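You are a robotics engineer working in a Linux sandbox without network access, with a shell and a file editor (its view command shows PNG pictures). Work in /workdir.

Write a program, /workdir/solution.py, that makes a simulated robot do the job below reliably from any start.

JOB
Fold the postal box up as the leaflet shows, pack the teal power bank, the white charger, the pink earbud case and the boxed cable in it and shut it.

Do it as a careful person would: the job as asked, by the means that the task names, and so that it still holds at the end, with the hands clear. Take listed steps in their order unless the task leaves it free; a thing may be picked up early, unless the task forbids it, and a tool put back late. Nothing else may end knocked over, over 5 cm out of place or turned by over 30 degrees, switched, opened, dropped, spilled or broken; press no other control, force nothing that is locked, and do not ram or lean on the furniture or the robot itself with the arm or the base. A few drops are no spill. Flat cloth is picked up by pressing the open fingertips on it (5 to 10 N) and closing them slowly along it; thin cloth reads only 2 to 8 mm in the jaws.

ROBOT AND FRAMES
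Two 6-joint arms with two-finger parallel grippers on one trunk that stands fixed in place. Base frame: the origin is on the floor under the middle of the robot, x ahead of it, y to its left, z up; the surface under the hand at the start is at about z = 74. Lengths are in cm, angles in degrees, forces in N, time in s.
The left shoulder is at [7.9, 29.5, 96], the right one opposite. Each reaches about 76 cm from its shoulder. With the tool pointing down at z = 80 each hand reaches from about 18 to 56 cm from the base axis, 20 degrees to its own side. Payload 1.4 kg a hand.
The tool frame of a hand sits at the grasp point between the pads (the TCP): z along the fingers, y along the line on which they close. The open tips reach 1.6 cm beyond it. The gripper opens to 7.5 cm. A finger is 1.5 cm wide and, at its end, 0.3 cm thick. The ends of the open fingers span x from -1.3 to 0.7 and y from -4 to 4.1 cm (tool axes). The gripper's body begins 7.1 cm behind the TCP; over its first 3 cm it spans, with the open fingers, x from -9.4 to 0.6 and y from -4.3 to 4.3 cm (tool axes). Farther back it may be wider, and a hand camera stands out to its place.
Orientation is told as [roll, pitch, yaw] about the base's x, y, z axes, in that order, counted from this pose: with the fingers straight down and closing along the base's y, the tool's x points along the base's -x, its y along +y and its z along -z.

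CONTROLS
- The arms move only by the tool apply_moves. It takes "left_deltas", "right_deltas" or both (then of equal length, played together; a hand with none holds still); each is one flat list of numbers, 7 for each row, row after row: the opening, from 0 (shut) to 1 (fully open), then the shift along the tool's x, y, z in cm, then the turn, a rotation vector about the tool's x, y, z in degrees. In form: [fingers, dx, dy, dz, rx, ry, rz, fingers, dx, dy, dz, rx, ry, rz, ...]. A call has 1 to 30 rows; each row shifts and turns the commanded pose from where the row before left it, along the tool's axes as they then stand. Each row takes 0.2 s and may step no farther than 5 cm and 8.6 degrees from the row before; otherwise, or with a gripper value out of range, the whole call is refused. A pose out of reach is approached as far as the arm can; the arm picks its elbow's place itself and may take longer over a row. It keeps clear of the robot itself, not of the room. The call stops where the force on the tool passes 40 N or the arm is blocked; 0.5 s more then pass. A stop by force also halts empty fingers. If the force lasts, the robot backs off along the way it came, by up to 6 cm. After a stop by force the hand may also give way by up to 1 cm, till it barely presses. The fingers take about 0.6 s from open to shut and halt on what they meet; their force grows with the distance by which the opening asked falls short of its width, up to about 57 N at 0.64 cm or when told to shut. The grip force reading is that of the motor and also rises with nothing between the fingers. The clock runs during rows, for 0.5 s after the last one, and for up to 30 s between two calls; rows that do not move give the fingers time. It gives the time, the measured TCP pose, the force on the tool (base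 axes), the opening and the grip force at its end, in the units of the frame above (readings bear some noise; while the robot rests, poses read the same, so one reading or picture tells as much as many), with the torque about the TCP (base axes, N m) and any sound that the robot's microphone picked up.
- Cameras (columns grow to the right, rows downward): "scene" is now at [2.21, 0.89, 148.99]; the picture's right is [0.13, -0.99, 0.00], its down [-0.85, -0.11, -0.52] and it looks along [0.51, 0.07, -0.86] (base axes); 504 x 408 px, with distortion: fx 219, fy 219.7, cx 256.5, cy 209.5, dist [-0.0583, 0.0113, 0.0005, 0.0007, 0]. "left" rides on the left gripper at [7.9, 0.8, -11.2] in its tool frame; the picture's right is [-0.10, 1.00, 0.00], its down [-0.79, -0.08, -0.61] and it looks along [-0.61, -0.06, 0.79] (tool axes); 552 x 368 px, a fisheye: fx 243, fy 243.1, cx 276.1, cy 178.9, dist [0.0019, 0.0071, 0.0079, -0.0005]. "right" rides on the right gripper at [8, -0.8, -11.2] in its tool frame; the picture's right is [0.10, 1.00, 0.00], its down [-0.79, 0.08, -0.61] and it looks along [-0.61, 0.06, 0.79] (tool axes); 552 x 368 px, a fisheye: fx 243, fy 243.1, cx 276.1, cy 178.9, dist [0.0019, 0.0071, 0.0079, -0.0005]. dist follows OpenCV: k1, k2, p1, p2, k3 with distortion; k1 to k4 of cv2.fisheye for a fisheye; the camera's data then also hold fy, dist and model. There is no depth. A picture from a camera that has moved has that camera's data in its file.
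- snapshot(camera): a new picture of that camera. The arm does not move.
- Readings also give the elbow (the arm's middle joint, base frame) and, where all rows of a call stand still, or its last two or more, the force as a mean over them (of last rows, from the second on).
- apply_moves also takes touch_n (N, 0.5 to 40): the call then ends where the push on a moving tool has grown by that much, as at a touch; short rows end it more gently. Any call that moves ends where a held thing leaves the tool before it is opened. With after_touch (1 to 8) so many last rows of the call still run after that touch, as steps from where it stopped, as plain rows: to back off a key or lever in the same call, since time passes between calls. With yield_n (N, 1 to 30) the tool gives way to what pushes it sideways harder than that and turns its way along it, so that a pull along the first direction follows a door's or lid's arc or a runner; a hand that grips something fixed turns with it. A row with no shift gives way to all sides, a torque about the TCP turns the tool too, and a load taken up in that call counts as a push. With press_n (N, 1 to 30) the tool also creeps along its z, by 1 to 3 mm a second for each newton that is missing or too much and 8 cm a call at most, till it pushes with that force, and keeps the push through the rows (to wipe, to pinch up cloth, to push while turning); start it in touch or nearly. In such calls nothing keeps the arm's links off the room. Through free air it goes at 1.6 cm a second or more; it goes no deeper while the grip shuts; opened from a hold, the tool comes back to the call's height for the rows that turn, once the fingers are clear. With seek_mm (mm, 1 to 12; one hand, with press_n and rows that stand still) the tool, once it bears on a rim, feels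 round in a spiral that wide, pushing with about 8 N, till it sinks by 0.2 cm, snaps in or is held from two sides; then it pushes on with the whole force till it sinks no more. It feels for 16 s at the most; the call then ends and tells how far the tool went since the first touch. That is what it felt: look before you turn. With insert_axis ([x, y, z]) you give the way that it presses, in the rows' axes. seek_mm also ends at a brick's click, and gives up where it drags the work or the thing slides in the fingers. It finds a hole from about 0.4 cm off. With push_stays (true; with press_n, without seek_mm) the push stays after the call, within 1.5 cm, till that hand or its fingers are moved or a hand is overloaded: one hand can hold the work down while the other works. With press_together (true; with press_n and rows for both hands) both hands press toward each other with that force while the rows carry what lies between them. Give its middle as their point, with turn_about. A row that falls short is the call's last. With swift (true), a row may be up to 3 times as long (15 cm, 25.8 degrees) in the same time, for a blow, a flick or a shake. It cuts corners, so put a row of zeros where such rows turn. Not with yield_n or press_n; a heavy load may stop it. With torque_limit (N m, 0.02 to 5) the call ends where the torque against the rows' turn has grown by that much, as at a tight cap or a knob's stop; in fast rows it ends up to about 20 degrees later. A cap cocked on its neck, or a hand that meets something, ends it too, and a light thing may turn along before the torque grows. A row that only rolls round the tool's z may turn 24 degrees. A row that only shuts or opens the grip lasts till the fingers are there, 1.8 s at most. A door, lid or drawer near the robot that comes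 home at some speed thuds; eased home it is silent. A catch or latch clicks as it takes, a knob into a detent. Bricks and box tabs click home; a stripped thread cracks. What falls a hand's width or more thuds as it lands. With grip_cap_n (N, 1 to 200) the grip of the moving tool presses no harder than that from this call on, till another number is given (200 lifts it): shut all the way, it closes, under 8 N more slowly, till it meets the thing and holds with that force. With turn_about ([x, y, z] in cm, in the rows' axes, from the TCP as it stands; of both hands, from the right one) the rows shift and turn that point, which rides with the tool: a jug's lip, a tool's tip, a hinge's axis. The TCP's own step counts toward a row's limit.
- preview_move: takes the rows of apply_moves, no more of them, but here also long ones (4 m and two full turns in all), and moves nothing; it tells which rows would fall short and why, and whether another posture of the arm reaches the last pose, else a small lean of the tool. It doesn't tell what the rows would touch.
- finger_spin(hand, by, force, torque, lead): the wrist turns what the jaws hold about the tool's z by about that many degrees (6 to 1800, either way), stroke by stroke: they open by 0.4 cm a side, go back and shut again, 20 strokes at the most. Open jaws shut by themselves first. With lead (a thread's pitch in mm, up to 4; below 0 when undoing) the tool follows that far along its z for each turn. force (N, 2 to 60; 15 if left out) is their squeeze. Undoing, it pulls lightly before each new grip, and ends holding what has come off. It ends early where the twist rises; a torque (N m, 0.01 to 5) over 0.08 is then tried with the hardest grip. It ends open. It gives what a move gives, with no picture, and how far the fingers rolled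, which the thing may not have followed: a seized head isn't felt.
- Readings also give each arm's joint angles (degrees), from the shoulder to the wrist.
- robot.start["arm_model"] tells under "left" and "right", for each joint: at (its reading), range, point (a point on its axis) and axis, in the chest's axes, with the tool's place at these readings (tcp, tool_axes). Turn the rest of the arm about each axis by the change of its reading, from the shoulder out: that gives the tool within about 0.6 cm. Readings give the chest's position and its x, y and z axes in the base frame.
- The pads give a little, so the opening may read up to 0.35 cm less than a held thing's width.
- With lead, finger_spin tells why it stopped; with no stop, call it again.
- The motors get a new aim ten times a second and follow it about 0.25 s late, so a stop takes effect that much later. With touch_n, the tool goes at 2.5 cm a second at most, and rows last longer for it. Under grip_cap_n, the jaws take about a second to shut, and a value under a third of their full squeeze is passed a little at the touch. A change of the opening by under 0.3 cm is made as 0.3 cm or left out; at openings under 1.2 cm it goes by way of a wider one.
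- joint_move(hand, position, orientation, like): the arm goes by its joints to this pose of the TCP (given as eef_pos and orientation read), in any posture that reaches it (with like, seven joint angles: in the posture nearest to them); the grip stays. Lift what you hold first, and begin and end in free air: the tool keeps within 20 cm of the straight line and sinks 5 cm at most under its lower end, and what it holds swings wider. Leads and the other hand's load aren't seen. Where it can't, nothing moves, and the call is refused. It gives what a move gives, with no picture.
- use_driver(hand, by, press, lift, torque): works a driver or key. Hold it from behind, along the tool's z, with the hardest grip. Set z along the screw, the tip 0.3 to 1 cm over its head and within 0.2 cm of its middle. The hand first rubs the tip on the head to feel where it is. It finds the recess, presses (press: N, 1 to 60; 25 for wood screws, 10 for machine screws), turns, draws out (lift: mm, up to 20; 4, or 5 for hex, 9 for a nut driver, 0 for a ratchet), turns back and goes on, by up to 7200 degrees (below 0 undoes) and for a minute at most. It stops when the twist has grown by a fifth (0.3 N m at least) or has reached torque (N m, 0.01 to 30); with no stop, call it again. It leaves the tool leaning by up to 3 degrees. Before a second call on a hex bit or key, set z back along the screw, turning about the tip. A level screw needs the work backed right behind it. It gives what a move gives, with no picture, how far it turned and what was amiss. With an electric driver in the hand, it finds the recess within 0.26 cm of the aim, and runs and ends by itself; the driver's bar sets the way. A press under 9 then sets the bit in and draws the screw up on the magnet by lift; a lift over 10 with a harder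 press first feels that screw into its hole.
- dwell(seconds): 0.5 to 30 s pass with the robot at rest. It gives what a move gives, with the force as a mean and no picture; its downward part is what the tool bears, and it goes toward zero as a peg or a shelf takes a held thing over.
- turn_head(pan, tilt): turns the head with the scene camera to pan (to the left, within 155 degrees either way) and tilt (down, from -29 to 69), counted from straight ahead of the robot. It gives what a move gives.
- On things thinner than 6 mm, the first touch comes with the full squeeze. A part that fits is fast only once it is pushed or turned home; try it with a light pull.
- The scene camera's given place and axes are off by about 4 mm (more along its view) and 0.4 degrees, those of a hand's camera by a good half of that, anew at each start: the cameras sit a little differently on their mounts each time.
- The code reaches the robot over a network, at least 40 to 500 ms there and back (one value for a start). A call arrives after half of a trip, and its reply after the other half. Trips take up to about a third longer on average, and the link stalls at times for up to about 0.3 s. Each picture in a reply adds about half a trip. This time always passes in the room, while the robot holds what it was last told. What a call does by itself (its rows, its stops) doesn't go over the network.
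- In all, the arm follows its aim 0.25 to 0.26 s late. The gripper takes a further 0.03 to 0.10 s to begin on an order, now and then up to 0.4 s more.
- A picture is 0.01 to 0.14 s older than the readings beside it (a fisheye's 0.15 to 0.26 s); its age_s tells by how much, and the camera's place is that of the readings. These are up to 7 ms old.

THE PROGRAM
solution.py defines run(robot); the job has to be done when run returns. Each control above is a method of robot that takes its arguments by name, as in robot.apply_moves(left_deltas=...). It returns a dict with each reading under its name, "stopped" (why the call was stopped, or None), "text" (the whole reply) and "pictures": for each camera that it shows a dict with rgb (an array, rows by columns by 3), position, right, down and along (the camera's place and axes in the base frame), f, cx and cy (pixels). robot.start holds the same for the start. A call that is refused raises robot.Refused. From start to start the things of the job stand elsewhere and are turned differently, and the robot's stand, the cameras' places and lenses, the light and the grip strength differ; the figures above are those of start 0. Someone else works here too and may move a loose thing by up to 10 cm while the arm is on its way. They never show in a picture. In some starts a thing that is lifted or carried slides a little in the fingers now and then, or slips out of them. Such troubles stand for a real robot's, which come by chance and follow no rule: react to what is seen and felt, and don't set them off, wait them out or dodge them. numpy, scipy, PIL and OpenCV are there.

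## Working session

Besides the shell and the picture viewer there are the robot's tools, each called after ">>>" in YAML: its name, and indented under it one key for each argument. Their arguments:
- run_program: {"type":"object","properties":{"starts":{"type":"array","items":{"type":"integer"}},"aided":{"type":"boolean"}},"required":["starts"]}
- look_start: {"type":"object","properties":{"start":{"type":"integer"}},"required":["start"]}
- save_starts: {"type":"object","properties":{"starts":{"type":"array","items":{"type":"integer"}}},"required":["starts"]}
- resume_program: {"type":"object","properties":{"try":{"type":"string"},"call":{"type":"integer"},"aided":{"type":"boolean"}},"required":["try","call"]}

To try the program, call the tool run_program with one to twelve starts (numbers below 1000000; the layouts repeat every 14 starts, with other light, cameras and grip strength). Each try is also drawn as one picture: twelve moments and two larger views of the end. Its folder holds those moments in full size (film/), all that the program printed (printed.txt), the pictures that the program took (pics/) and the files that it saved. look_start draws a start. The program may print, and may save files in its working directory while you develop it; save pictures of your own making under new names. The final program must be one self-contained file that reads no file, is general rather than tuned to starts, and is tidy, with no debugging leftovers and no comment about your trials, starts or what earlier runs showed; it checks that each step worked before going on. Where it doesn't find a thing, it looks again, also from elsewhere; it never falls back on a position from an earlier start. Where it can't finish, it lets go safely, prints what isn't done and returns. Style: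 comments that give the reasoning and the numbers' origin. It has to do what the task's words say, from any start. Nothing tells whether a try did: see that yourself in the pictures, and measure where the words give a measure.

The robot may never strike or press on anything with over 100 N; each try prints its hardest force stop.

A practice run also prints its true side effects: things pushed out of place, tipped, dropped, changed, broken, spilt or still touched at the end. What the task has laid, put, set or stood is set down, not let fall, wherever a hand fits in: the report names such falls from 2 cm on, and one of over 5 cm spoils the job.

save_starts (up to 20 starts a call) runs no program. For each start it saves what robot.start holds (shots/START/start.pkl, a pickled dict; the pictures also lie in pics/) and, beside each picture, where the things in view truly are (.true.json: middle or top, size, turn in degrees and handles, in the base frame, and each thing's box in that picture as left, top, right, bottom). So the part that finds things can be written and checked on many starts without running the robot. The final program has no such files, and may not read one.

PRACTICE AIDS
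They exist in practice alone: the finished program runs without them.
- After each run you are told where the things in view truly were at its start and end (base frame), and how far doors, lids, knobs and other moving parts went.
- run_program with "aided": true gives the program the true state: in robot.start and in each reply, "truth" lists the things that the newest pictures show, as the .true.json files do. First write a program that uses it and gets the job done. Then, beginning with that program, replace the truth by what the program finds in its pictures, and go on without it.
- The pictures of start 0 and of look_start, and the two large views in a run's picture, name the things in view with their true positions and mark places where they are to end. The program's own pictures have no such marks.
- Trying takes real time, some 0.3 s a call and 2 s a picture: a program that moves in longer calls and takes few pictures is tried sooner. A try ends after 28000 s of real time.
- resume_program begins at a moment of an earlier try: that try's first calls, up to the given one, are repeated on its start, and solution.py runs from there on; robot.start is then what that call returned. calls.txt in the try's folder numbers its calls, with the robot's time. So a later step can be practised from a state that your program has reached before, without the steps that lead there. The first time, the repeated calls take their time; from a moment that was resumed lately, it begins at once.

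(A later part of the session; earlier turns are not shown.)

```bash
cd /workdir; cat src/a_geom.py src/b_see.py
```

```text
import cv2
import numpy as np
from scipy import ndimage
from scipy.spatial.transform import Rotation

# ---------------------------------------------------------------- geometry

X, Y, Z = np.eye(3)
TABLE = 74.0            # height of the work surface, as the task gives it
TIP = 1.6               # the fingertips reach this far beyond the TCP
SPAN = 7.5              # full opening of the gripper
DOWN = np.diag([-1., 1., -1.])      # tool axes at orientation [0, 0, 0]
SHOULDER = {'left': np.array([6., 30., 96.]), 'right': np.array([6., -30., 96.])}


def sin(deg):
    return np.sin(np.radians(deg))


def cos(deg):
    return np.cos(np.radians(deg))


def unit(v):
    return v / np.maximum(np.linalg.norm(v, axis=-1, keepdims=True), 1e-9)


def turn(vector):
    """Rotation matrix of a rotation vector given in degrees."""
    return Rotation.from_rotvec(vector, degrees=True).as_matrix()


def turn_of(matrix):
    return Rotation.from_matrix(matrix).as_rotvec(degrees=True)


def wrist(hand, p, R):
    """The wrist's centre, from the first joint's axis (lengths from arm_model)."""
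    return p - 16.63 * R[:, 2] - 4.4 * R[:, 0] - SHOULDER[hand]


def joints(hand, p, R):
    """Joint angles for a tool pose, and the reach that the arm has left (cm)."""
    side = 1 if hand == 'right' else -1
    w, z = wrist(hand, p, R), R[:, 2]
    out = unit(w * [1, 1, 0])
    pitch = np.degrees(np.arctan2(z @ out, z[2])) % 360
    sway = np.degrees(np.arcsin(np.clip(z @ np.cross(Z, out), -1, 1)))
    x, h = w @ out - 2 - 7.38 * sin(pitch), w[2] - 7.38 * cos(pitch)
    upper, fore, far = 26.4, 25.22, np.hypot(x, h)
    bend = np.degrees(np.arccos(np.clip((far**2 - upper**2 - fore**2) / (2 * upper * fore), -1, 1)))
    lift = np.degrees(np.arctan2(x, h) - np.arctan2(fore * sin(bend), upper + fore * cos(bend)))
    front = cos(pitch) * out - sin(pitch) * Z
    roll = np.degrees(np.arctan2(front @ R[:, 1], front @ R[:, 0]))
    return np.array([side * np.degrees(np.arctan2(w[1], w[0])), lift, bend + 13.75,
                     pitch - lift - bend - 13.75, 90 - side * sway, -side * roll]), upper + fore - far


def ease(hand, p, R):
    """Degrees between a pose and the nearest joint limit; negative if out of reach."""
    q, spare = joints(hand, p, R)
    if spare <= 0:
        return 5 * spare
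    return min(np.min(q - [-148, -88, 14, -88, 2, -118]), np.min([173, 118, 175, 88, 178, 118] - q))


# ---------------------------------------------------------------- the blank
# Its own frame: origin on the table under the middle of the floor panel, u across (away
# from the robot), v along it toward the front wall, z up. Sizes in cm, read off rectified
# pictures of the flat blank. A panel: parent, a point of its crease, outward way, outline.

CARD = 0.27


def mirrored(half):
    return half + [(-u, v) for u, v in reversed(half)]


PANELS = {
    'floor': (None, (0, 0), (0, 1), mirrored([(9.15, -8.68), (9.15, 8.64)])),
    'front wall': ('floor', (0, 8.64), (0, 1), mirrored([(9.3, 8.64), (9.3, 13.44)])),
    'wall top': ('front wall', (0, 13.44), (0, 1), mirrored([(9.0, 13.44), (9.0, 14.12)])),
    'inner wall': ('wall top', (0, 14.12), (0, 1), mirrored(
        [(9.0, 14.12), (8.67, 18.62), (6.8, 18.62), (6.6, 18.95), (3.6, 18.95), (3.4, 18.62)])),
    'back wall': ('floor', (0, -8.68), (0, -1), mirrored([(9.3, -8.68), (9.3, -13.49)])),
    'lid': ('back wall', (0, -13.49), (0, -1), mirrored([(8.85, -13.49), (8.85, -29.8)])),
    'tuck': ('lid', (0, -29.8), (0, -1), mirrored([(8.35, -29.8), (7.1, -33.9)])),
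}
for _end, _s in (('near', -1), ('far', 1)):
    for _name, _parent, _crease, _out, _outline in (
            ('side', 'floor', (9.15, 0), (_s, 0), [(9.15, -8.4), (14.0, -8.4), (14.0, 8.3), (9.15, 8.3)]),
            ('front ear', _end + ' side', (11.6, 8.31), (0, 1),
             [(9.6, 8.3), (13.85, 8.3), (13.85, 12.1), (12.8, 14.2), (9.6, 14.2)]),
            ('back ear', _end + ' side', (11.6, -8.31), (0, -1),
             [(9.6, -8.4), (13.85, -8.4), (13.85, -12.0), (12.8, -14.0), (9.6, -14.0)]),
            ('wing', 'lid', (8.74, -22.5), (_s, 0),
             [(8.74, -14.15), (10.25, -14.9), (11.25, -16.0), (12.7, -18.6), (12.7, -27.67), (8.74, -29.1)])):
        PANELS[f'{_end} {_name}'] = (_parent, (_s * _crease[0], _crease[1]), _out,
                                     [(_s * u, v) for u, v in _outline])


def rim(outline, step=0.7):
    """Points round a flat outline, at half the card's thickness, and their tangents."""
    corners = np.array([(u, v, CARD / 2) for u, v in outline])
    points, tangents = [], []
    for a, b in zip(corners, np.roll(corners, -1, axis=0)):
        n = max(1, round(np.linalg.norm(b - a) / step))
        points += [a + (b - a) * (i + 0.5) / n for i in range(n)]
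        tangents += [unit(b - a)] * n
    return np.array(points), np.array(tangents)


RIMS = {name: rim(panel[3]) for name, panel in PANELS.items()}
OWNER = np.concatenate([[k] * len(RIMS[name][0]) for k, name in enumerate(PANELS)])
# creases show as darker lines; the wall top's two lie too close together to tell apart
LINED = np.concatenate([(abs((RIMS[name][0][:, :2] - crease) @ out) < 0.12) & (name not in ('floor', 'wall top', 'inner wall'))
                        for name, (_, crease, out, _) in PANELS.items()])


class Blank:
    """Where the blank is believed to lie, and how far each crease is bent."""

    def __init__(self, x, y, yaw, bent=None):
        self.x, self.y, self.yaw = x, y, yaw
        self.bent = dict(bent or dict.fromkeys(PANELS, 0.))

    def axes(self):
        return turn(Z * self.yaw)

    def world(self, point):
        return np.asarray(point, float) @ self.axes().T + [self.x, self.y, TABLE]

    def local(self, point):
        return (point - np.array([self.x, self.y, TABLE])) @ self.axes()

    def frames(self):
        """For each panel, the turn and shift that take flat coordinates to the base frame."""
        frames = {None: (self.axes(), self.world([0, 0, 0]))}
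        for name, (parent, crease, out, _) in PANELS.items():
            R, t = frames[parent]
            pivot, bend = np.array([*crease, CARD / 2]), turn(np.cross([*out, 0], Z) * self.bent[name])
            frames[name] = (R @ bend, t + R @ (pivot - bend @ pivot))
        return frames

    def rims(self):
        """For each panel: its rim's points, their tangents and its normal, in the base frame."""
        frames = self.frames()
        return [(points @ frames[name][0].T + frames[name][1], tangents @ frames[name][0].T,
                 np.tile(frames[name][0][:, 2], (len(points), 1))) for name, (points, tangents) in RIMS.items()]


# ---------------------------------------------------------------- pictures

APEX = (0.46, 0.19)      # where a fingertip's point shows: tool x, and y beyond the pad


def sample(image, uv, order=1):
    return ndimage.map_coordinates(image, [uv[..., 1], uv[..., 0]], order=order)


class View:
    """One picture. A hand's camera rides on the tool, whose true pose differs from the one
    read by a turn `skew` (degrees) about the TCP and a shift `slip` (cm); the camera sits
    `mount` (cm, tool axes) off its given place."""

    def __init__(self, picture, tool=None, opening=SPAN, skew=(0, 0, 0), slip=(0, 0, 0), mount=(0, 0, 0)):
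        self.picture, self.tool, self.opening = picture, tool, opening
        self.skew, self.slip, self.mount = (np.array(v, float) for v in (skew, slip, mount))
        self.rgb = np.asarray(picture['rgb'], np.float32)
        log = np.log(cv2.GaussianBlur(self.rgb, (0, 0), 0.8) + 2)
        # log(red / blue) ignores shadows; it is about 0.28 higher on card than on the table
        self.brown = log[..., 0] - log[..., 2]
        self.light = log.mean(axis=2)

    def camera(self):
        axes = np.array([self.picture[k] for k in ('right', 'down', 'along')], float).T
        place = np.array(self.picture['position'], float)
        if self.tool is None:
            return place, axes
        E = turn(self.skew)
        return self.tool[0] + self.slip + E @ (place - self.tool[0] + self.tool[1] @ self.mount), E @ axes

    def project(self, points):
        place, axes = self.camera()
        c, k = self.picture, self.picture['dist']
        x, y, z = np.moveaxis((points - place) @ axes, -1, 0)
        if c['model'] == 'fisheye':
            r = np.maximum(np.hypot(x, y), 1e-9)
            angle = np.arctan2(r, z)
            a2 = np.minimum(angle**2, 2.)
            gain = angle / r * (1 + a2 * (k[0] + a2 * (k[1] + a2 * (k[2] + a2 * k[3]))))
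            x, y = x * gain, y * gain
        else:
            x, y = x / np.maximum(z, 1.), y / np.maximum(z, 1.)
            r2 = np.minimum(x * x + y * y, 4.)
            gain = 1 + r2 * (k[0] + r2 * (k[1] + r2 * k[4]))
            x, y = (x * gain + 2 * k[2] * x * y + k[3] * (r2 + 2 * x * x),
                    y * gain + k[2] * (r2 + 2 * y * y) + 2 * k[3] * x * y)
        return np.stack([c['f'] * x + c['cx'], c['fy'] * y + c['cy']], axis=-1)

    def shows(self, points):
        """Whether points lie in the picture and are not behind the camera's own gripper."""
        uv = self.project(points)
        h, w = self.light.shape
        seen = (uv.min(axis=-1) > 3) & (uv[..., 0] < w - 4) & (uv[..., 1] < h - 4)
        if self.tool is None:
            return seen
        seen &= np.hypot(uv[..., 0] - self.picture['cx'], uv[..., 1] - self.picture['cy']) < 262
        R, p = turn(self.skew) @ self.tool[1], self.tool[0] + self.slip
        eye, ray = (self.camera()[0] - p) @ R, (points - self.camera()[0]) @ R
        # a finger is a wedge that grows from its tip to 10 cm by 2 cm at its root
        for depth in np.arange(0, 9, 0.5):
            t = (TIP - depth - eye[2]) / np.maximum(ray[..., 2], 1e-9)
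            x, y = eye[0] + t * ray[..., 0], abs(eye[1] + t * ray[..., 1]) - self.opening / 2
            seen &= ~((t < 1) & (x < 1.2) & (x > -1.2 - depth) & (y > -0.25) & (y < 0.6 + 0.22 * depth))
        return seen & ((uv[..., 1] < 244) | (abs(uv[..., 0] - self.picture['cx']) > 165))    # the gripper's body

    def find_mount(self):
        """The camera's offset on the open gripper, from where the fingertips show; or None."""
        p, R = self.tool
        tips = p + self.slip + np.array([[APEX[0], s * (self.opening / 2 + APEX[1]), TIP] for s in (-1, 1)]) @ (turn(self.skew) @ R).T
        found = []
        for u, v in self.project(tips):
            patch = cv2.resize(cv2.getRectSubPix(self.rgb.mean(axis=2), (40, 40), (u, v + 6)), (160, 160))
            dark, bright = np.percentile(patch[110:], 15), np.median(patch[:20])
            labels, _ = ndimage.label(patch < (dark + bright) / 2)
            rows, columns = np.nonzero(labels == np.argmax(np.bincount(labels[140:].ravel())[1:]) + 1) if labels[140:].any() else ((), ())
            if bright < dark + 25 or len(rows) == 0 or rows.min() < 8:
                return None
            top = rows < rows.min() + 10
            found.append([u + (columns[top].mean() - 79.5) / 4, v + 6 + (rows[top].mean() - 79.5) / 4])
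        self.found = np.array(found)  #D
        axes = turn(self.skew) @ R
        J = np.stack([(self.project(tips - 0.1 * a) - self.project(tips)).ravel() / 0.1 for a in axes.T], axis=1)
        miss = (found - self.project(tips)).ravel()
        offset = np.linalg.solve(J.T @ J + 2 * np.eye(3), J.T @ miss)
        return self.mount + offset if np.abs(miss - J @ offset).max() < 1.2 else None

    def flat(self, blank, us, vs):
        """Colour and visibility on a grid of the table, laid out along the blank's axes."""
        grid = blank.world(np.stack([*np.meshgrid(us, vs, indexing='ij'), np.full((len(us), len(vs)), CARD)], -1))
        uv = self.project(grid)
        return sample(self.brown, uv), self.shows(grid) & (sample(self.light, uv) > np.log(35))


def card_level(brown):
    """The value of `brown` that parts card from table: midway between the two heaps."""
    counts = ndimage.gaussian_filter1d(np.histogram(brown, bins=80, range=(0, 0.8))[0].astype(float), 3)
    pairs = np.sqrt(counts[:-28] * counts[28:])
    peaks = np.flatnonzero((pairs == ndimage.maximum_filter1d(pairs, 9)) & (pairs >= 0.4 * pairs.max()))
    return 0.145 + 0.01 * peaks[-1]     # the floor and the table make a greyer pair


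def search(view, blank, reach, turns):
    """Slide and turn the blank's silhouette over the table to where it covers most card."""
    cell = 0.4
    us, vs = np.arange(-20 - reach, 20 + reach, cell), np.arange(-40 - reach, 26 + reach, cell)
    pad, eye, best = round(reach / cell), blank.local(view.camera()[0]), None
    shape = np.zeros((len(us) - 2 * pad, len(vs) - 2 * pad), np.uint8)
    for points, _, _ in blank.rims():
        p = blank.local(points)
        p = eye + (p - eye) * ((CARD - eye[2]) / np.minimum(p[:, 2:] - eye[2], -1.))
        cv2.fillPoly(shape, [np.round((p[:, 1::-1] - [vs[pad], us[pad]]) / cell).astype(np.int32)], 1)
    level = None
    for extra in sorted(turns, key=abs):
        trial = Blank(blank.x, blank.y, blank.yaw + extra, blank.bent)
        brown, seen = view.flat(trial, us, vs)
        level = level or card_level(brown[seen])
        card = (brown > level) & (brown < level + 0.4)
        votes = np.where(seen, np.where(card, 1., np.where(abs(brown - level + 0.1) < 0.12, -1., -0.2)), 0.)
        score = cv2.matchTemplate(votes.astype(np.float32), shape.astype(np.float32), cv2.TM_CCORR)
        i, j = np.unravel_index(np.argmax(score), score.shape)
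        if best is None or score[i, j] > best[0]:
            best = score[i, j], trial.world([(i - pad) * cell, (j - pad) * cell, 0]), trial.yaw
    return Blank(*best[1][:2], best[2], blank.bent), best[0] * cell**2


def marks(view, blank):
    """The rim points that this picture should show: on the outline against the table, or on
    a crease line. Gives their numbers, the face (+1 or -1) on which they show, their pixels,
    their normals there and, for a line, half its width in pixels."""
    rims, eye = blank.rims(), view.camera()[0]
    shown = np.zeros(view.light.shape, np.uint8)
    raised = [np.ptp(points[:, 2]) > 0.8 or points[0, 2] > TABLE + 1 for points, _, _ in rims]
    for k in sorted(range(len(rims)), key=lambda k: (raised[k], -np.linalg.norm(rims[k][0].mean(axis=0) - eye))):
        cv2.fillPoly(shown, [np.round(view.project(rims[k][0])).astype(np.int32)], 1 + int(raised[k]))
    points, tangents, normals = (np.concatenate(part) for part in zip(*rims))
    uv = view.project(points)
    across = unit(view.project(points + 0.1 * tangents) - uv)[:, ::-1] * [1, -1]
    ahead, behind = (np.array([sample(shown, uv + k * s * across, 0) for k in (3, 5, 7)]) for s in (1, -1))
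    outline = ~ahead.any(axis=0) & (behind[0] > 0) | ~behind.any(axis=0) & (ahead[0] > 0)
    across = across * np.where(ahead.any(axis=0), -1, 1)[:, None]
    width = abs(np.sum((view.project(points + 0.45 * np.cross(normals, tangents)) - uv) * across, axis=1))
    line = LINED & (ahead[1] == 1) & (behind[1] == 1) & (width > 2.2)
    face = np.where(line, 1, np.sign(np.sum((view.project(points + normals * CARD / 2) - uv) * across, axis=1)))
    keep = np.flatnonzero((outline | line) & view.shows(points))
    uv = view.project(points + normals * face[:, None] * CARD / 2)
    return keep, face[keep], uv[keep], across[keep], (width * line)[keep]


def match(view, uv, across, width, reach):
    """How far along its normal each mark finds its edge or line, and whether it does."""
    offsets = np.arange(-reach, reach + 1.)
    path, normal = uv[:, None] + offsets[:, None] * across[:, None], across[:, None]
    step = np.mean([sample(view.brown, path - k * normal) - sample(view.brown, path + k * normal) for k in (1, 2, 3)], axis=0)
    step *= np.minimum(sample(view.light, path - 3 * normal), sample(view.light, path + 3 * normal)) > np.log(35)
    wide = normal * width[:, None, None]
    left, middle, right = (np.mean([sample(view.light, path + s * wide + t * wide[..., ::-1] * [1, -1])
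                                    for t in (-1, -0.5, 0, 0.5, 1)], axis=0) for s in (-1, 0, 1))
    # a crease is some 6 % darker than the card on both sides; scaled to count like an edge
    groove = 4.5 * ((left + right) / 2 - middle - 0.3 * abs(left - right))
    step = np.where(width[:, None] > 0, groove * (groove < 0.8), step)
    at = np.argmax(np.minimum(step, 0.35) * (1 - 0.4 * (offsets / reach)**2), axis=1)
    near = np.clip(at[:, None] + np.arange(-2, 3), 0, 2 * reach)
    top = np.take_along_axis(step, near, axis=1)
    weight = np.maximum(top - 0.6 * top.max(axis=1, keepdims=True), 1e-6)
    return np.sum(weight * near, axis=1) / weight.sum(axis=1) - reach, top.max(axis=1) > 0.11


def fit(view, blank, loose=None, shift=2., twist=4., skew=1.5, reaches=(14, 9, 5, 3, 3)):
    """Pull the blank's outline onto the picture's edges. This moves the blank, bends the
    creases named in `loose` and, for a hand's camera, corrects the view's skew and slip; the
    other arguments say how far off each may be. Gives the blank and the share that matched."""
    loose = loose or {}
    start = np.array([blank.x, blank.y, blank.yaw, *view.skew, *view.slip, *(blank.bent[n] for n in loose)])
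    spread = np.array([shift, shift, twist, skew, skew, skew, 0.3, 0.3, 0.4, *loose.values()])

    def apply(x):
        view.skew, view.slip = x[3:6], x[6:9]
        return Blank(*x[:3], {**blank.bent, **dict(zip(loose, x[9:]))})

    def pixels(x):
        points, _, normals = (np.concatenate(part)[keep] for part in zip(*apply(x).rims()))
        return np.sum(view.project(points + normals * face[:, None] * CARD / 2) * across, axis=1)

    x, share = start.copy(), 0.
    for reach in reaches:
        keep, face, uv, across, width = marks(view, apply(x))
        miss, found = match(view, uv, across, width, reach)
        if found.sum() < 15:
            return apply(start), 0.
        here = pixels(x)
        J = np.stack([(pixels(x + 0.02 * d) - here) / 0.02 for d in np.diag(spread)], axis=1)
        move = np.zeros(len(x))
        for scale in np.array([0.6, 0.4, 0.25, 0.2, 0.2]) * reach:
            # neighbours err alike, so a point counts as if it were good to 1.5 pixels only
            weight = found / (1 + ((miss - J @ move) / scale)**2)**2 / 1.5**2
            move = np.linalg.solve(J.T @ (J * weight[:, None]) + np.eye(len(x)),
                                   J.T @ (weight * miss) + (start - x) / spread)
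        x = x + move * spread
        share = np.mean(found & (abs(miss - J @ move) < 1.5))
    return apply(x), share
```

```bash
cd /workdir; cat src/c_move.py src/d_crease.py src/y_dev.py; cat tmp/e.py
```

```text
# ---------------------------------------------------------------- the arms

class Trouble(Exception):
    """A step that could not be done."""


class Arms:
    """Moves the hands to true poses. The readings come from the motors and are some degrees
    off, so each hand carries a correction that its camera keeps up to date."""

    def __init__(self, robot):
        self.robot, self.reply = robot, dict(robot.start)
        self.aimed = {hand: self.read(hand) for hand in SHOULDER}
        self.opening = {hand: min(self.get(hand, 'gripper_width'), SPAN) for hand in SHOULDER}
        self.skew = {hand: np.zeros(3) for hand in SHOULDER}     # in the arm's upright plane
        self.slip = {hand: np.zeros(3) for hand in SHOULDER}
        self.mounts = {hand: [] for hand in SHOULDER}

    def get(self, hand, reading):
        return np.array(self.reply[f'{hand}_{reading}'], float)

    def read(self, hand):
        angles = self.get(hand, 'orientation')
        return self.get(hand, 'eef_pos'), Rotation.from_euler('xyz', angles, degrees=True).as_matrix() @ DOWN

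    @staticmethod
    def plane(hand, p, R):
        w = wrist(hand, p, R)
        return turn(Z * np.degrees(np.arctan2(w[1], w[0])))

    def true(self, hand, pose=None):
        p, R = pose or self.read(hand)
        return p + self.slip[hand], turn(self.plane(hand, p, R) @ self.skew[hand]) @ R

    def goal(self, hand):
        """The true pose that the hand was last sent to."""
        return self.true(hand, self.aimed[hand])

    def tip(self, hand):
        p, R = self.true(hand)
        return p + TIP * R[:, 2]

    def view(self, hand):
        self.reply.update(self.robot.dwell(seconds=0.5))    # the picture is older than its pose
        picture = self.robot.snapshot(camera=hand)['pictures'][hand]
        tool = self.read(hand)
        view = View(picture, tool, self.get(hand, 'gripper_width'),
                    self.plane(hand, *tool) @ self.skew[hand], self.slip[hand])
        mount = view.find_mount() if view.opening > SPAN - 0.2 else None
        if mount is not None:
            self.mounts[hand].append(mount)
        if self.mounts[hand]:
            view.mount = np.median(self.mounts[hand], axis=0)
        return view

    def learn(self, hand, view):
        self.skew[hand], self.slip[hand] = self.plane(hand, *view.tool).T @ view.skew, view.slip.copy()

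    def move(self, paths, step=4.5, angle=8.3, still=0, **options):
        """Play lists of (position, axes, opening) waypoints, one list a hand. Gives None,
        or why the move ended early."""
        rows = {hand: [] for hand in paths}
        for k in range(max(map(len, paths.values()))):
            legs, count = {}, 1
            for hand, path in paths.items():
                p, R, opening = path[min(k, len(path) - 1)]
                # the gripper ignores or rounds up changes under 0.3 cm
                if opening is not None and (abs(opening - self.opening[hand]) > 0.305 or opening == 0):
                    self.opening[hand] = float(np.clip(opening, 0, SPAN))
                R = turn(-self.plane(hand, p, R) @ self.skew[hand]) @ R
                legs[hand] = p - self.slip[hand] - self.aimed[hand][0], turn_of(self.aimed[hand][1].T @ R)
                count = max(count, int(np.ceil(np.linalg.norm(legs[hand][0]) / step - 1e-6)),
                            int(np.ceil(np.linalg.norm(legs[hand][1]) / angle - 1e-6)))
            for hand, (shift, spin) in legs.items():
                for _ in range(count):
                    p, R = self.aimed[hand]
                    rows[hand].append([self.opening[hand] / SPAN, *(R.T @ shift / count), *(spin / count)])
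                    self.aimed[hand] = p + shift / count, R @ turn(spin / count)
        for hand in paths:
            rows[hand] += [[self.opening[hand] / SPAN, 0, 0, 0, 0, 0, 0]] * still
        for first in range(0, len(rows[hand]), 30):
            deltas = {hand + '_deltas': [float(x) for row in rows[hand][first:first + 30] for x in row] for hand in rows}
            self.reply.update(self.robot.apply_moves(**deltas, **options))
            record(self, paths)  #D
            short = [line for line in self.reply['text'].split('\n') if 'out of reach' in line]
            if self.reply['stopped'] or short:
                # the robot now counts its rows from where the hands have got to
                for hand in paths:
                    self.aimed[hand] = self.read(hand)
                log('   STOP', (self.reply['stopped'] or short[0]).replace('the force on the tool changed by as much as was asked', 'touch')[:150]) if 'as much as' not in str(self.reply['stopped']) else 0  #D
                return self.reply['stopped'] or short[0]
        return None

    def shift(self, hand, by, opening=None, **options):
        p, R = self.goal(hand)
        return self.move({hand: [(p + by, R, opening)]}, **options)

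    def route(self, hand, p, R, opening, clear):
        """Waypoints to a pose that keep the fingertips `clear` cm over the table on the way."""
        p0, R0 = self.goal(hand)
        rise = [max(0., TABLE + clear - (q + TIP * S[:, 2])[2]) * Z for q, S in ((p0, R0), (p, R))]
        path = [(p0 + rise[0], R0, None)]
        rolls = [joints(hand, q, S)[0][5] for q, S in ((p0, R0), (p, R))]
        if abs(rolls[0] - rolls[1]) > 100:
            # the shortest turn might run into the last joint's stop
            middle = (p0 + rise[0] + p + rise[1]) / 2
            spin = np.mean(rolls) * (-1 if hand == 'right' else 1)
            path.append((middle, self.plane(hand, middle, DOWN) @ turn(Z * spin) @ DOWN, opening))
        return path + [(p + rise[1], R, opening), (p, R, opening)]

    def travel(self, hand, p, R, opening, clear=9.):
        return self.move({hand: self.route(hand, p, R, opening, clear)})


# ---------------------------------------------------------------- creasing

def springs_back_to(peak):
    """Where a crease comes to rest after a bend to `peak` degrees (measured on this card)."""
    return max(0., 0.57 * (peak - 10))


def straddle(out, side, roll, lean=0.):
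    """Tool axes with the jaws across a crease whose flap points along `out`: rolled inward
    about the crease by `roll`, leaning along it by `lean`; `side` picks the outer finger."""
    y = side * out
    return turn(np.cross(out, Z) * roll) @ turn(out * lean) @ np.c_[np.cross(Z, y), y, -Z]


def stroke_plan(length, inset, start, end, first_roll, most_roll):
    """(flap angle, roll, opening) steps of one stroke. The inner fingertip stands `inset`
    behind the crease. The flap's edge sticks to the outer finger's pad until the two meet at
    about 60 degrees; from there on it slides, and closing the jaws folds the flap further."""
    def chord(angle):
        x = length * cos(angle) + CARD / 2 * sin(angle) + inset
        z = length * sin(angle) - CARD / 2 * (1 + cos(angle))
        return np.hypot(x, z), np.degrees(np.arctan2(z, x))

    size, slope = chord(start)
    up_pad, steps = size * sin(slope - first_roll), []
    for angle in np.linspace(start, end, int(abs(end - start) / 2) + 2):
        size, slope = chord(angle)
        roll = slope - np.degrees(np.arcsin(min(up_pad / size, 1.)))
        if angle - first_roll > 75 or angle - most_roll > 58:
            roll = min(most_roll, max(roll, angle - 85))
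        elif roll > most_roll:
            break
        if angle - roll < 90:
            steps.append((angle, roll, size * cos(slope - roll)))
        else:
            steps.append((angle, roll, (inset * sin(angle) + CARD / 2 * (1 + cos(angle))) / sin(angle - roll)))
    return steps


class Job:
    def __init__(self, robot):
        self.robot, self.arms, self.blank = robot, Arms(robot), None

    def find_blank(self):
        view = View(self.robot.snapshot(camera='scene')['pictures']['scene'])
        if self.blank is None:
            blank, _ = search(view, Blank(43, -13, 0), 16, range(-30, 31, 3))
        else:
            blank, _ = search(view, self.blank, 12, range(-12, 13, 4))
        self.blank, share = fit(view, blank, reaches=(5, 3, 3))
        seen('scene', view, self.blank, share)  #D

    def look(self, hand, loose=None, first=False):
        """Place the blank afresh, as the hand's own camera sees it."""
        view = self.arms.view(hand)
        if first:
            blank, share = fit(view, self.blank, loose, 0.6, 0.5, 4., (28, 20, 14, 9, 5, 3, 3))
        else:
            near, _ = search(view, self.blank, 4, (-4, 0, 4))
            blank, share = fit(view, near, loose, reaches=(20, 14, 9, 5, 3, 3))
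        seen(hand, view, blank, share, loose)  #D
        self.blank = blank
        self.arms.learn(hand, view)
        return share

    def press(self, hand, place, depth, force):
        """Sink the commanded pose `place(depth)` until the hand pushes down with `force`."""
        stiffness = 30.     # N/cm; the arm gives 10 to 40, with its posture
        for _ in range(7):
            felt = self.arms.get(hand, 'ft_force')[2]
            if abs(felt - force) < 3.5:
                break
            more = float(np.clip((force - felt) / stiffness, -0.6, 0.6))
            depth += more
            if self.arms.move({hand: [place(depth)]}, step=0.4):
                raise Trouble('the hand was stopped while pressing')
            if felt > 5:
                stiffness = np.clip((self.arms.get(hand, 'ft_force')[2] - felt) / more, 14, 50)
        return depth

    def stroke(self, name, crease, length, peak, along, side, lean, hand='right', most_roll=35., force=23., cap=8):
        """Bend one flap further, with one hand."""
        arms, out = self.arms, np.array([*PANELS[name][2], 0.])
        axis = np.cross(out, Z)

        def place(inset, roll, opening, depth):
            """The pose with the inner fingertip `inset` behind the crease, `depth` into the card."""
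            R = self.blank.axes() @ straddle(out, side, roll, lean)
            heel = np.array([0, -side * (opening / 2 + 0.28), TIP])
            spot = np.array([*crease, CARD - depth]) + axis * along - out * (inset + 0.28)
            return self.blank.world(spot) - R @ heel, R, opening

        def setup():
            start = self.blank.bent[name]
            reach, height = length * cos(start) + CARD / 2 * sin(start), length * sin(start)
            inset = 1.9 if height < 0.35 else min(6.8 - reach, length + 0.5)
            # the outer fingertip has to get under the edge: to the table, if need be
            roll = np.degrees((np.clip(height - 0.9, 0, 0.7) - CARD) / SPAN)
            return start, height, inset, roll

        start, height, inset, roll = setup()
        arms.travel(hand, *place(inset, roll, SPAN, -height - 3), clear=max(7, height + 3))
        self.look(hand, {name: 8.})
        start, height, inset, roll = setup()
        arms.move({hand: [place(inset, roll, SPAN, -height - 1), place(inset, roll, SPAN, -1)]}, step=1.5)
        arms.move({hand: [place(inset, roll, SPAN, 0.1)]}, step=0.3)
        depth = self.press(hand, lambda depth: place(inset, roll, SPAN, depth), 0.1, force if height < 0.6 else 15)
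        note = f'{name} from {start:.1f} d{inset:.1f} z{depth:.1f}'  #D
        if height < 0.6:
            stride, last = 1.2, 0
            for _ in range(7):
                push, twist = (self.blank.axes().T @ arms.get(hand, k) for k in ('ft_force', 'ft_torque'))
                inner = 0.5 - (100 * twist @ axis - TIP * push @ out) / (max(push[2], 5) * SPAN)
                note += f' ({roll:.1f} {inner:.2f} {push[2]:.0f})'  #D
                if 0.4 < inner < 0.8:
                    break
                way = 1 if inner < 0.6 else -1
                stride /= 2 if way == -last or 0.2 < inner < 0.9 else 1
                roll, last = roll + way * stride, way
                depth += np.radians(way * stride) * SPAN / 2 + np.clip((force - push[2]) / 40, -0.3, 0.3)
                arms.move({hand: [place(inset, roll, SPAN, depth)]})
        first = height < 0.35
        touch = length * cos(start) + CARD / 2 * sin(start) + inset
        arms.move({hand: [place(inset, roll, w, depth) for w in np.linspace(SPAN, touch + 0.1, 3)[1:]]}, still=1)
        depth = self.press(hand, lambda depth: place(inset, roll, arms.opening[hand], depth), depth, force)
        say = lambda: f" [{tell(name)} w{arms.get(hand, 'gripper_width'):.2f} g{arms.get(hand, 'grip_force'):.0f} F{(self.blank.axes().T @ arms.get(hand, 'ft_force')) @ out:.0f},{arms.get(hand, 'ft_force')[2]:.0f}]" + probe(self, hand, name, crease, length, side)  #D
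        note += say()  #D
        opening, path = arms.opening[hand], []
        rows = 3 if first else 4
        for k in range(rows + 1):
            opening -= 0.32
            path.append(place(inset - 0.2 * k - 0.2, roll + 8.3 * k, opening, depth + 0.12 * k))
        roll += 8.3 * rows
        arms.move({hand: path}, angle=8.5)
        note += say()  #D
        angle = 0
        held = arms.get(hand, 'grip_force') > 2
        arms.move({hand: [place(inset, roll, (SPAN + opening) / 2, depth / 2), place(inset, roll, SPAN, 0),
                          place(inset, roll, SPAN, -1.5), place(inset, roll / 2, SPAN, -length - 1.5)]}, step=2.5)
        self.blank.bent[name] = TRUTH[tname(name)]['now'] if self.robot.snapshot(camera=hand) else 0
        log(note, '->', tell(name), f'expect {self.blank.bent[name]:.1f}')  #D


np.set_printoptions(suppress=True, linewidth=200)
TRUTH = {}; DEV = {'n': 0, 'draw': True, 'quiet': False}
def log(*a): print(*a)
def tname(n):
    return {'tuck': 'lid flap', 'floor': ''}.get(n, n.replace('near', 'right').replace('far', 'left').replace('wing', 'lid wing'))
def tell(*names):
    return ','.join(f"{TRUTH[tname(n)]['now']:.0f}" if tname(n) in TRUTH else '?' for n in names)
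def tall(tag=''):
    b = TRUTH.get('postal box')
    log('  ', tag, b and (b['centre'], round(b['yaw'] % 360 - 180), b['tilt']), {n: round(TRUTH[tname(n)]['now']) for n in PANELS if tname(n) in TRUTH and abs(TRUTH[tname(n)]['now']) > 1})
class Spy:
    def __init__(s, r): s.r = r; s.start = r.start; s.Refused = r.Refused; s.take(r.start); s.calls = 0
    def take(s, rd):
        tr = rd.get('truth') or []
        for t in tr['things'] if isinstance(tr, dict) else tr: TRUTH[t['name'].replace('postal box ', '')] = t
        for l in rd.get('text', '').split('\n'):
            if 'sound' in l or 'click' in l or 'thud' in l: log('   HEARD', l[:100])
        return rd
    def __getattr__(s, k):
        def f(**kw):
            s.calls += 1
            return s.take(getattr(s.r, k)(**kw))
        return f
def drawn(view, blank):
    im = view.rgb[:, :, ::-1].astype(np.uint8).copy()
    for p, _, _ in blank.rims():
        for q in view.project(p):
            if abs(q).max() < 2000: cv2.circle(im, (int(round(q[0])), int(round(q[1]))), 0, (255, 120, 0), -1)
    keep, face, uv, ac, wd = marks(view, blank); miss, found = match(view, uv, ac, wd, 3)
    for q, m, f in zip(uv, miss, found): cv2.circle(im, (int(round(q[0])), int(round(q[1]))), 1, (0, 255, 0) if f and abs(m) < 1.5 else (0, 0, 255), -1)
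    return im
def seen(cam, view, blank, share, loose=None):
    import pickle
    DEV['n'] += 1; b = TRUTH.get('postal box')
    err = (np.array([blank.x, blank.y, blank.yaw]) - [*b['centre'][:2], b['yaw'] % 360 - 180]).round(1) if b else ''
    if not DEV['quiet'] or share < 0.6:
        log(f"  v{DEV['n']} {cam[0]} {share:.2f} at {blank.x:.1f},{blank.y:.1f},{blank.yaw:.0f} err{err}", *([view.skew.round(1), view.slip.round(1)] if view.tool else []),
            *[f'{n} {blank.bent[n]:.0f}/{tell(n)}' for n in loose or {}])
    if DEV['draw']:
        cv2.imwrite(f"v{DEV['n']:03d}.jpg", drawn(view, blank))
        pickle.dump(dict(picture=view.picture, tool=view.tool, opening=view.opening, skew=view.skew, slip=view.slip, mount=view.mount, blank=vars(blank), loose=loose,
                         truth={n: TRUTH[tname(n)]['now'] for n in PANELS if tname(n) in TRUTH}, box=b), open(f"v{DEV['n']:03d}.pkl", 'wb'))
def from_truth(job):
    for c in ('scene', 'left', 'right'): job.robot.snapshot(camera=c)
    b = TRUTH['postal box']
    job.blank = Blank(*b['centre'][:2], b['yaw'] % 360 - 180, {n: TRUTH[tname(n)]['now'] if tname(n) in TRUTH else 0. for n in PANELS})

def probe(job, hand, name, crease, L, side):
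    if not DEV.get('probe'): return ''
    a = job.arms; v = a.view(hand); th = TRUTH[tname(name)]['now']; out = np.array([*PANELS[name][2], 0.])
    B = Blank(job.blank.x, job.blank.y, job.blank.yaw, {n: TRUTH[tname(n)]['now'] if tname(n) in TRUTH else 0. for n in PANELS})
    B, _ = search(v, B, 3, (0,)); B, sh = fit(v, B, None, skew=2.5, reaches=(14, 9, 5, 3, 3)); DEV['n'] += 1
    p, R = v.tool[0] + v.slip, turn(v.skew) @ v.tool[1]; w = v.opening
    two = lambda q: np.array([(B.local(q) - [*crease, 0]) @ out, B.local(q)[2]])
    A, Bt = two(p + R @ [0, -side * w / 2, TIP]), two(p + R @ [0, side * w / 2, TIP]); e = unit(Bt - A)
    E = np.array([L * cos(th) + .135 * sin(th), .135 + L * sin(th) - .135 * cos(th)]) - Bt
    rd = np.degrees(np.arcsin(side * a.true(hand)[1][2, 1])); cm = np.degrees(np.arcsin(side * a.goal(hand)[1][2, 1]))
    lag = B.axes().T @ (a.read(hand)[0] - a.aimed[hand][0])
    return f"\n        p{DEV['n']} {sh:.2f} th{th:.0f} A{A.round(2)} roll {np.degrees(np.arctan2(e[1], e[0])):.1f} read {rd:.1f} cmd {cm:.1f} edge pen {E @ e:.2f} up {E @ [-e[1], e[0]]:.2f} lag {lag @ out:.2f},{lag[2]:.2f} box {B.x:.2f}"
REC = []
def record(a, hands):
    for h in hands:
        if not a.reply['stopped']: REC.append((h, a.aimed[h], a.read(h), a.get(h, 'joint angles'), a.get(h, 'ft_force'), a.get(h, 'ft_torque')))
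def dump():
    import pickle; pickle.dump(REC, open('rec.pkl', 'wb'))
def run(robot):
    job = Job(Spy(robot)); job.find_blank(); job.look('right', first=True); DEV.update(probe=True, quiet=True)
    for name, crease, L, side in (('near side', (-9.15, 0), 4.85, 1), ('far side', (9.15, 0), 4.85, 1), ('tuck', (0, -29.8), 4.1, -1), ('near wing', (-8.74, -23), 3.96, 1)):
        for k in range(2):
            job.stroke(name, crease, L, 135, 0, side, 0, force=20)
    tall(); dump()
```

View /workdir/start0/pics/000_scene.png

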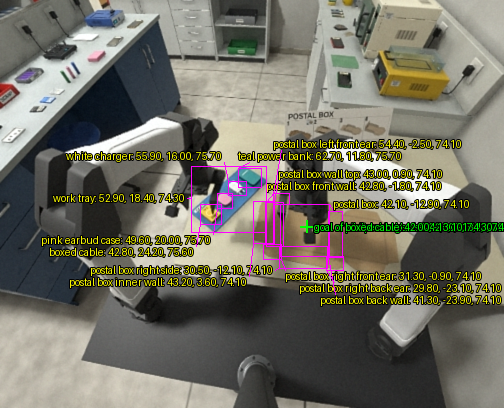

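```bash
cd /workdir; ls tmp/*.png pics shots shots/0 shots/0/pics runs | head -90; cat shots/0/pics/*scene.true.json | head -c 5000
```

```text
tmp/all0.png
tmp/all1.png
tmp/l1.png
tmp/l2.png
tmp/o.png
tmp/s0_left.png
tmp/s0_right.png
tmp/s0_scene.png

pics:

runs:
002_start0
003_start0
004_start0
005_start0
006_start0
007_start0
008_start0
009_start0
010_start0
011_start0
012_start0
013_start0
014_start0
015_start0
016_start0
017_start0
018_start0
019_start0
020_start0
021_start0
022_start0
023_start0
024_start0
025_start0
026_start0
027_start0
028_start0
029_start0
030_start0
031_start0
031_start4
031_start9
032_start0
033_start0
034_start0
035_start0

shots:
0
1
10
11
12
13
2
3
4
5
6
7
8
9

shots/0:
pics
start.pkl

shots/0/pics:
000_left.json
000_left.png
000_left.true.json
000_right.json
000_right.png
000_right.true.json
000_scene.json
000_scene.png
000_scene.true.json
{"time_s": 0.0, "things": [{"name": "postal box", "centre": [42.1, -12.9, 74.1], "size": [18.3, 17.3, 0.3], "yaw": 176.0, "tilt": 0, "foot_top_z": [74.0, 74.3], "box": [280, 204, 329, 256]}, {"name": "teal power bank", "centre": [62.7, 11.8, 75.7], "size": [5.6, 9.2, 2.0], "yaw": 148.0, "tilt": 0, "foot_top_z": [74.7, 76.7], "box": [238, 168, 261, 187]}, {"name": "postal box inside", "top": [42.0, -13.1, 74.3], "size": [15.6, 13.6], "yaw": 176.0}, {"name": "white charger", "centre": [55.9, 16.0, 75.7], "size": [3.6, 7.4, 2.0], "yaw": 148.0, "tilt": 0, "foot_top_z": [74.7, 76.7], "box": [228, 181, 246, 195]}, {"name": "pink earbud case", "centre": [49.6, 20.0, 75.7], "size": [4.4, 5.6, 2.1], "yaw": 148.0, "tilt": 0, "foot_top_z": [74.7, 76.8], "box": [217, 193, 232, 208]}, {"name": "boxed cable", "centre": [42.8, 24.2, 75.6], "size": [4.8, 7.0, 1.8], "yaw": 148.0, "tilt": 0, "foot_top_z": [74.7, 76.5],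 "box": [200, 204, 221, 224]}, {"name": "postal box right side", "centre": [30.5, -12.1, 74.1], "moves": "turns", "axis": [0.07, 1.0, 0.0], "pivot": [32.9, -12.2, 74.1], "now": 0.0, "shut_open": [90.0, 0.0], "box": [279, 246, 327, 268]}, {"name": "postal box right front ear", "centre": [31.3, -0.9, 74.1], "handles": [[31.9, 1.4, 74.1]], "moves": "turns", "axis": [1.0, -0.07, 0.0], "pivot": [31.1, -3.8, 74.1], "now": -0.0, "shut_open": [90.0, 0.0], "box": [263, 244, 281, 259]}, {"name": "postal box front wall", "centre": [42.8, -1.8, 74.1], "moves": "turns", "axis": [1.0, -0.07, 0.0], "pivot": [42.7, -4.3, 74.1], "now": -0.0, "shut_open": [90.0, 0.0], "box": [266, 202, 283, 246]}, {"name": "postal box wall top", "centre": [43.0, 0.9, 74.1], "moves": "turns", "axis": [1.0, -0.07, 0.0], "pivot": [43.0, 0.5, 74.1], "now": -0.0, "shut_open": [90.0, 0.0], "box": [265, 202, 274, 243]}, {"name": "postal box inner wall", "centre": [43.2, 3.6, 74.1], "handles": [[43.3, 5.1, 74.1]], "moves": "turns", "axis": [1.0, -0.07, 0.0], "pivot": [43.1, 1.2, 74.1], "now": 0.0, "shut_open": [90.0, 0.0], "box": [253, 201, 273, 243]}, {"name": "postal box right back ear", "centre": [29.8, -23.1, 74.1], "handles": [[30.0, -25.1, 74.1]], "moves": "turns", "axis": [-1.0, 0.07, 0.0], "pivot": [29.9, -20.4, 74.1], "now": 0.0, "shut_open": [90.0, 0.0], "box": [326, 256, 343, 270]}, {"name": "postal box back wall", "centre": [41.3, -23.9, 74.1], "moves": "turns", "axis": [-1.0, 0.07, 0.0], "pivot": [41.4, -21.5, 74.1], "now": -0.0, "shut_open": [90.0, 0.0], "box": [328, 211, 342, 257]}, {"name": "work tray", "centre": [52.9, 18.4, 74.3], "size": [32.0, 14.0, 0.7], "yaw": 148.0, "tilt": 0, "foot_top_z": [74.0, 74.7], "box": [191, 166, 266, 232]}, {"name": "postal box left side", "centre": [53.6, -13.7,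 74.1], "moves": "turns", "axis": [-0.07, -1.0, 0.0], "pivot": [51.2, -13.6, 74.1], "now": 0.0, "shut_open": [90.0, 0.0]}, {"name": "postal box left front ear", "centre": [54.4, -2.5, 74.1], "handles": [[53.6, -0.2, 74.1]], "moves": "turns", "axis": [1.0, -0.07, 0.0], "pivot": [54.2, -5.4, 74.1], "now": -0.0, "shut_open": [90.0, 0.0], "box": [273, 193, 289, 204]}]}
```

View /workdir/tmp/l1.png

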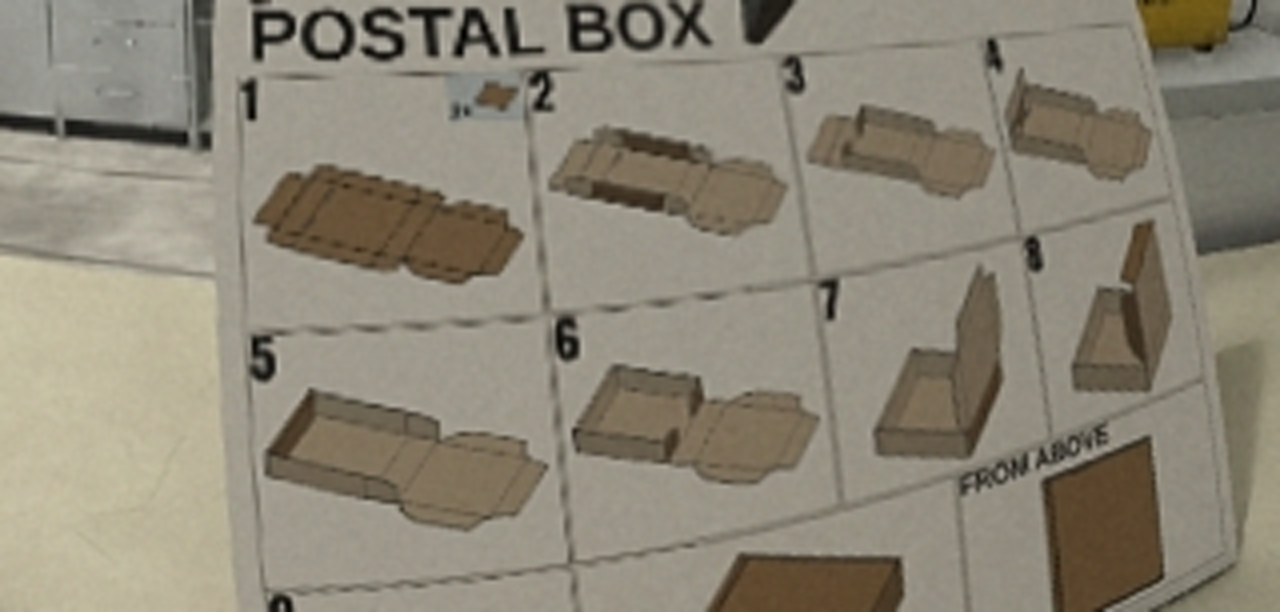

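```bash
cd /workdir; ls runs/035_start0 | head -50; cat runs/035_start0/printed.txt | head -80
```

```text
calls.txt
film
film.png
pics
printed.txt
rec.pkl
solution.py
v001.jpg
v001.pkl
v002.jpg
v002.pkl
v003.jpg
v003.pkl
v006.jpg
v006.pkl
v009.jpg
v009.pkl
v012.jpg
v012.pkl
v015.jpg
v015.pkl
v018.jpg
v018.pkl
v021.jpg
v021.pkl
v024.jpg
v024.pkl
  v1 s 0.88 at 41.7,-12.8,-4 err[-0.4  0.1 -0.1]
  v2 r 0.98 at 42.5,-13.7,-4 err[ 0.4 -0.8 -0. ] [ 2.3 -4.2 -2.5] [-0.2  0.2  0.1]
near side from -1.7 d1.9 z0.8 (-2.1 0.53 19) [0 w6.94 g4 F5,20]
        p4 0.82 th0 A[-1.96  0.35] roll -2.0 read -1.9 cmd -2.1 edge pen -0.12 up -0.11 lag 0.18,0.76 box 42.27 [32 w5.64 g4 F-2,24]
        p5 0.86 th32 A[-1.08  0.51] roll 23.1 read 23.5 cmd 22.8 edge pen 0.02 up -0.18 lag 0.39,1.52 box 42.15 -> 11 expect 11.1
near side from 8.5 d2.0 z0.6 [11 w6.91 g0 F6,18]
        p7 0.76 th11 A[-1.94  0.22] roll -2.3 read -1.9 cmd -2.1 edge pen -0.22 up 0.99 lag 0.12,0.76 box 42.48 [47 w5.35 g0 F-6,26]
        p8 0.80 th47 A[-1.08  0.62] roll 31.5 read 31.7 cmd 31.1 edge pen 0.05 up 0.21 lag 0.20,1.82 box 42.29 -> 21 expect 20.8
   STOP stopped in row 4 (right hand): the force on the tool passed its limit at 40 N (the readings are from after the stop); the commanded pose is now the me
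far side from -5.9 d1.9 z1.8 (-2.1 0.44 19) [0 w6.75 g0 F2,19]
        p10 0.86 th0 A[-1.64  0.48] roll -1.3 read -1.9 cmd -2.1 edge pen -0.25 up -0.31 lag 0.15,1.47 box 42.20 [0 w5.86 g0 F-2,1]
        p11 0.88 th0 A[-0.56  0.88] roll 3.7 read 3.2 cmd 3.1 edge pen -0.51 up -1.22 lag 0.02,0.01 box 42.15 -> 0 expect 0.2
   STOP stopped in row 1 (right hand): the force on the tool passed its limit at 40 N (the readings are from after the stop); the commanded pose is now the me
far side from -5.8 d1.9 z1.4 (-2.1 0.05 18) (-0.9 0.95 20) (-1.5 0.49 20) [0 w6.78 g0 F3,20]
        p13 0.88 th0 A[-1.81  0.5 ] roll -1.4 read -2.1 cmd -1.5 edge pen -0.11 up -0.32 lag -0.02,1.25 box 41.97 [0 w6.48 g0 F-1,1]
        p14 0.88 th0 A[-1.55  0.62] roll -1.0 read -1.7 cmd -2.0 edge pen -0.37 up -0.47 lag 0.06,0.00 box 41.76 -> 1 expect 1.1
tuck from -1.3 d1.9 z0.9 (-2.1 0.59 20) [0 w6.08 g0 F5,22]
        p16 0.86 th0 A[-1.91  0.38] roll -1.5 read -1.7 cmd -2.1 edge pen -0.06 up -0.20 lag 0.22,0.96 box 41.26 [1 w4.75 g0 F-5,24]
        p17 0.89 th1 A[-1.27  0.44] roll 25.7 read 25.0 cmd 22.8 edge pen -0.07 up -2.68 lag 0.38,1.28 box 41.46 -> 1 expect 0.7
tuck from -1.5 d1.9 z1.1 (-2.1 0.81 22) (-2.7 0.41 20) [1 w6.02 g0 F6,21]
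        p19 0.87 th1 A[-1.83  0.36] roll -1.8 read -2.1 cmd -2.7 edge pen -0.09 up -0.12 lag 0.26,1.00 box 41.14 [1 w4.70 g0 F-3,22]
        p20 0.89 th1 A[-0.8   0.42] roll 25.6 read 24.9 cmd 22.2 edge pen -0.44 up -2.46 lag 0.51,1.30 box 41.39 -> 1 expect 0.6
near wing from 0.5 d1.9 z0.4 (-2.1 1.08 22) (-3.3 0.01 21) (-2.7 0.17 20) (-2.1 1.10 16) (-2.4 0.81 23) (-2.5 0.77 23) [0 w5.91 g0 F6,23]
        p22 0.89 th0 A[-1.92  0.26] roll -1.5 read -1.5 cmd -2.5 edge pen -0.02 up -0.09 lag 0.39,0.25 box 41.24 [1 w4.64 g0 F-6,27]
        p23 0.91 th1 A[-1.27  0.4 ] roll 22.8 read 23.6 cmd 22.4 edge pen 0.06 up -2.32 lag 0.29,1.18 box 41.12 -> 1 expect 1.3
near wing from 2.2 d1.9 z0.3 (-2.1 0.57 21) [1 w5.94 g0 F3,18]
        p25 0.89 th1 A[-1.93  0.28] roll -1.2 read -1.2 cmd -2.1 edge pen -0.05 up -0.07 lag 0.32,0.22 box 41.13 [33 w4.78 g5 F-5,27]
        p26 0.88 th34 A[-1.11  0.48] roll 23.6 read 24.3 cmd 22.8 edge pen 0.03 up -0.21 lag 0.38,1.15 box 41.19 -> 13 expect 12.6
    ([41.9, -13.1, 74.2], -4, 0) {'near side': 21, 'near wing': 13, 'far side': 1}
```

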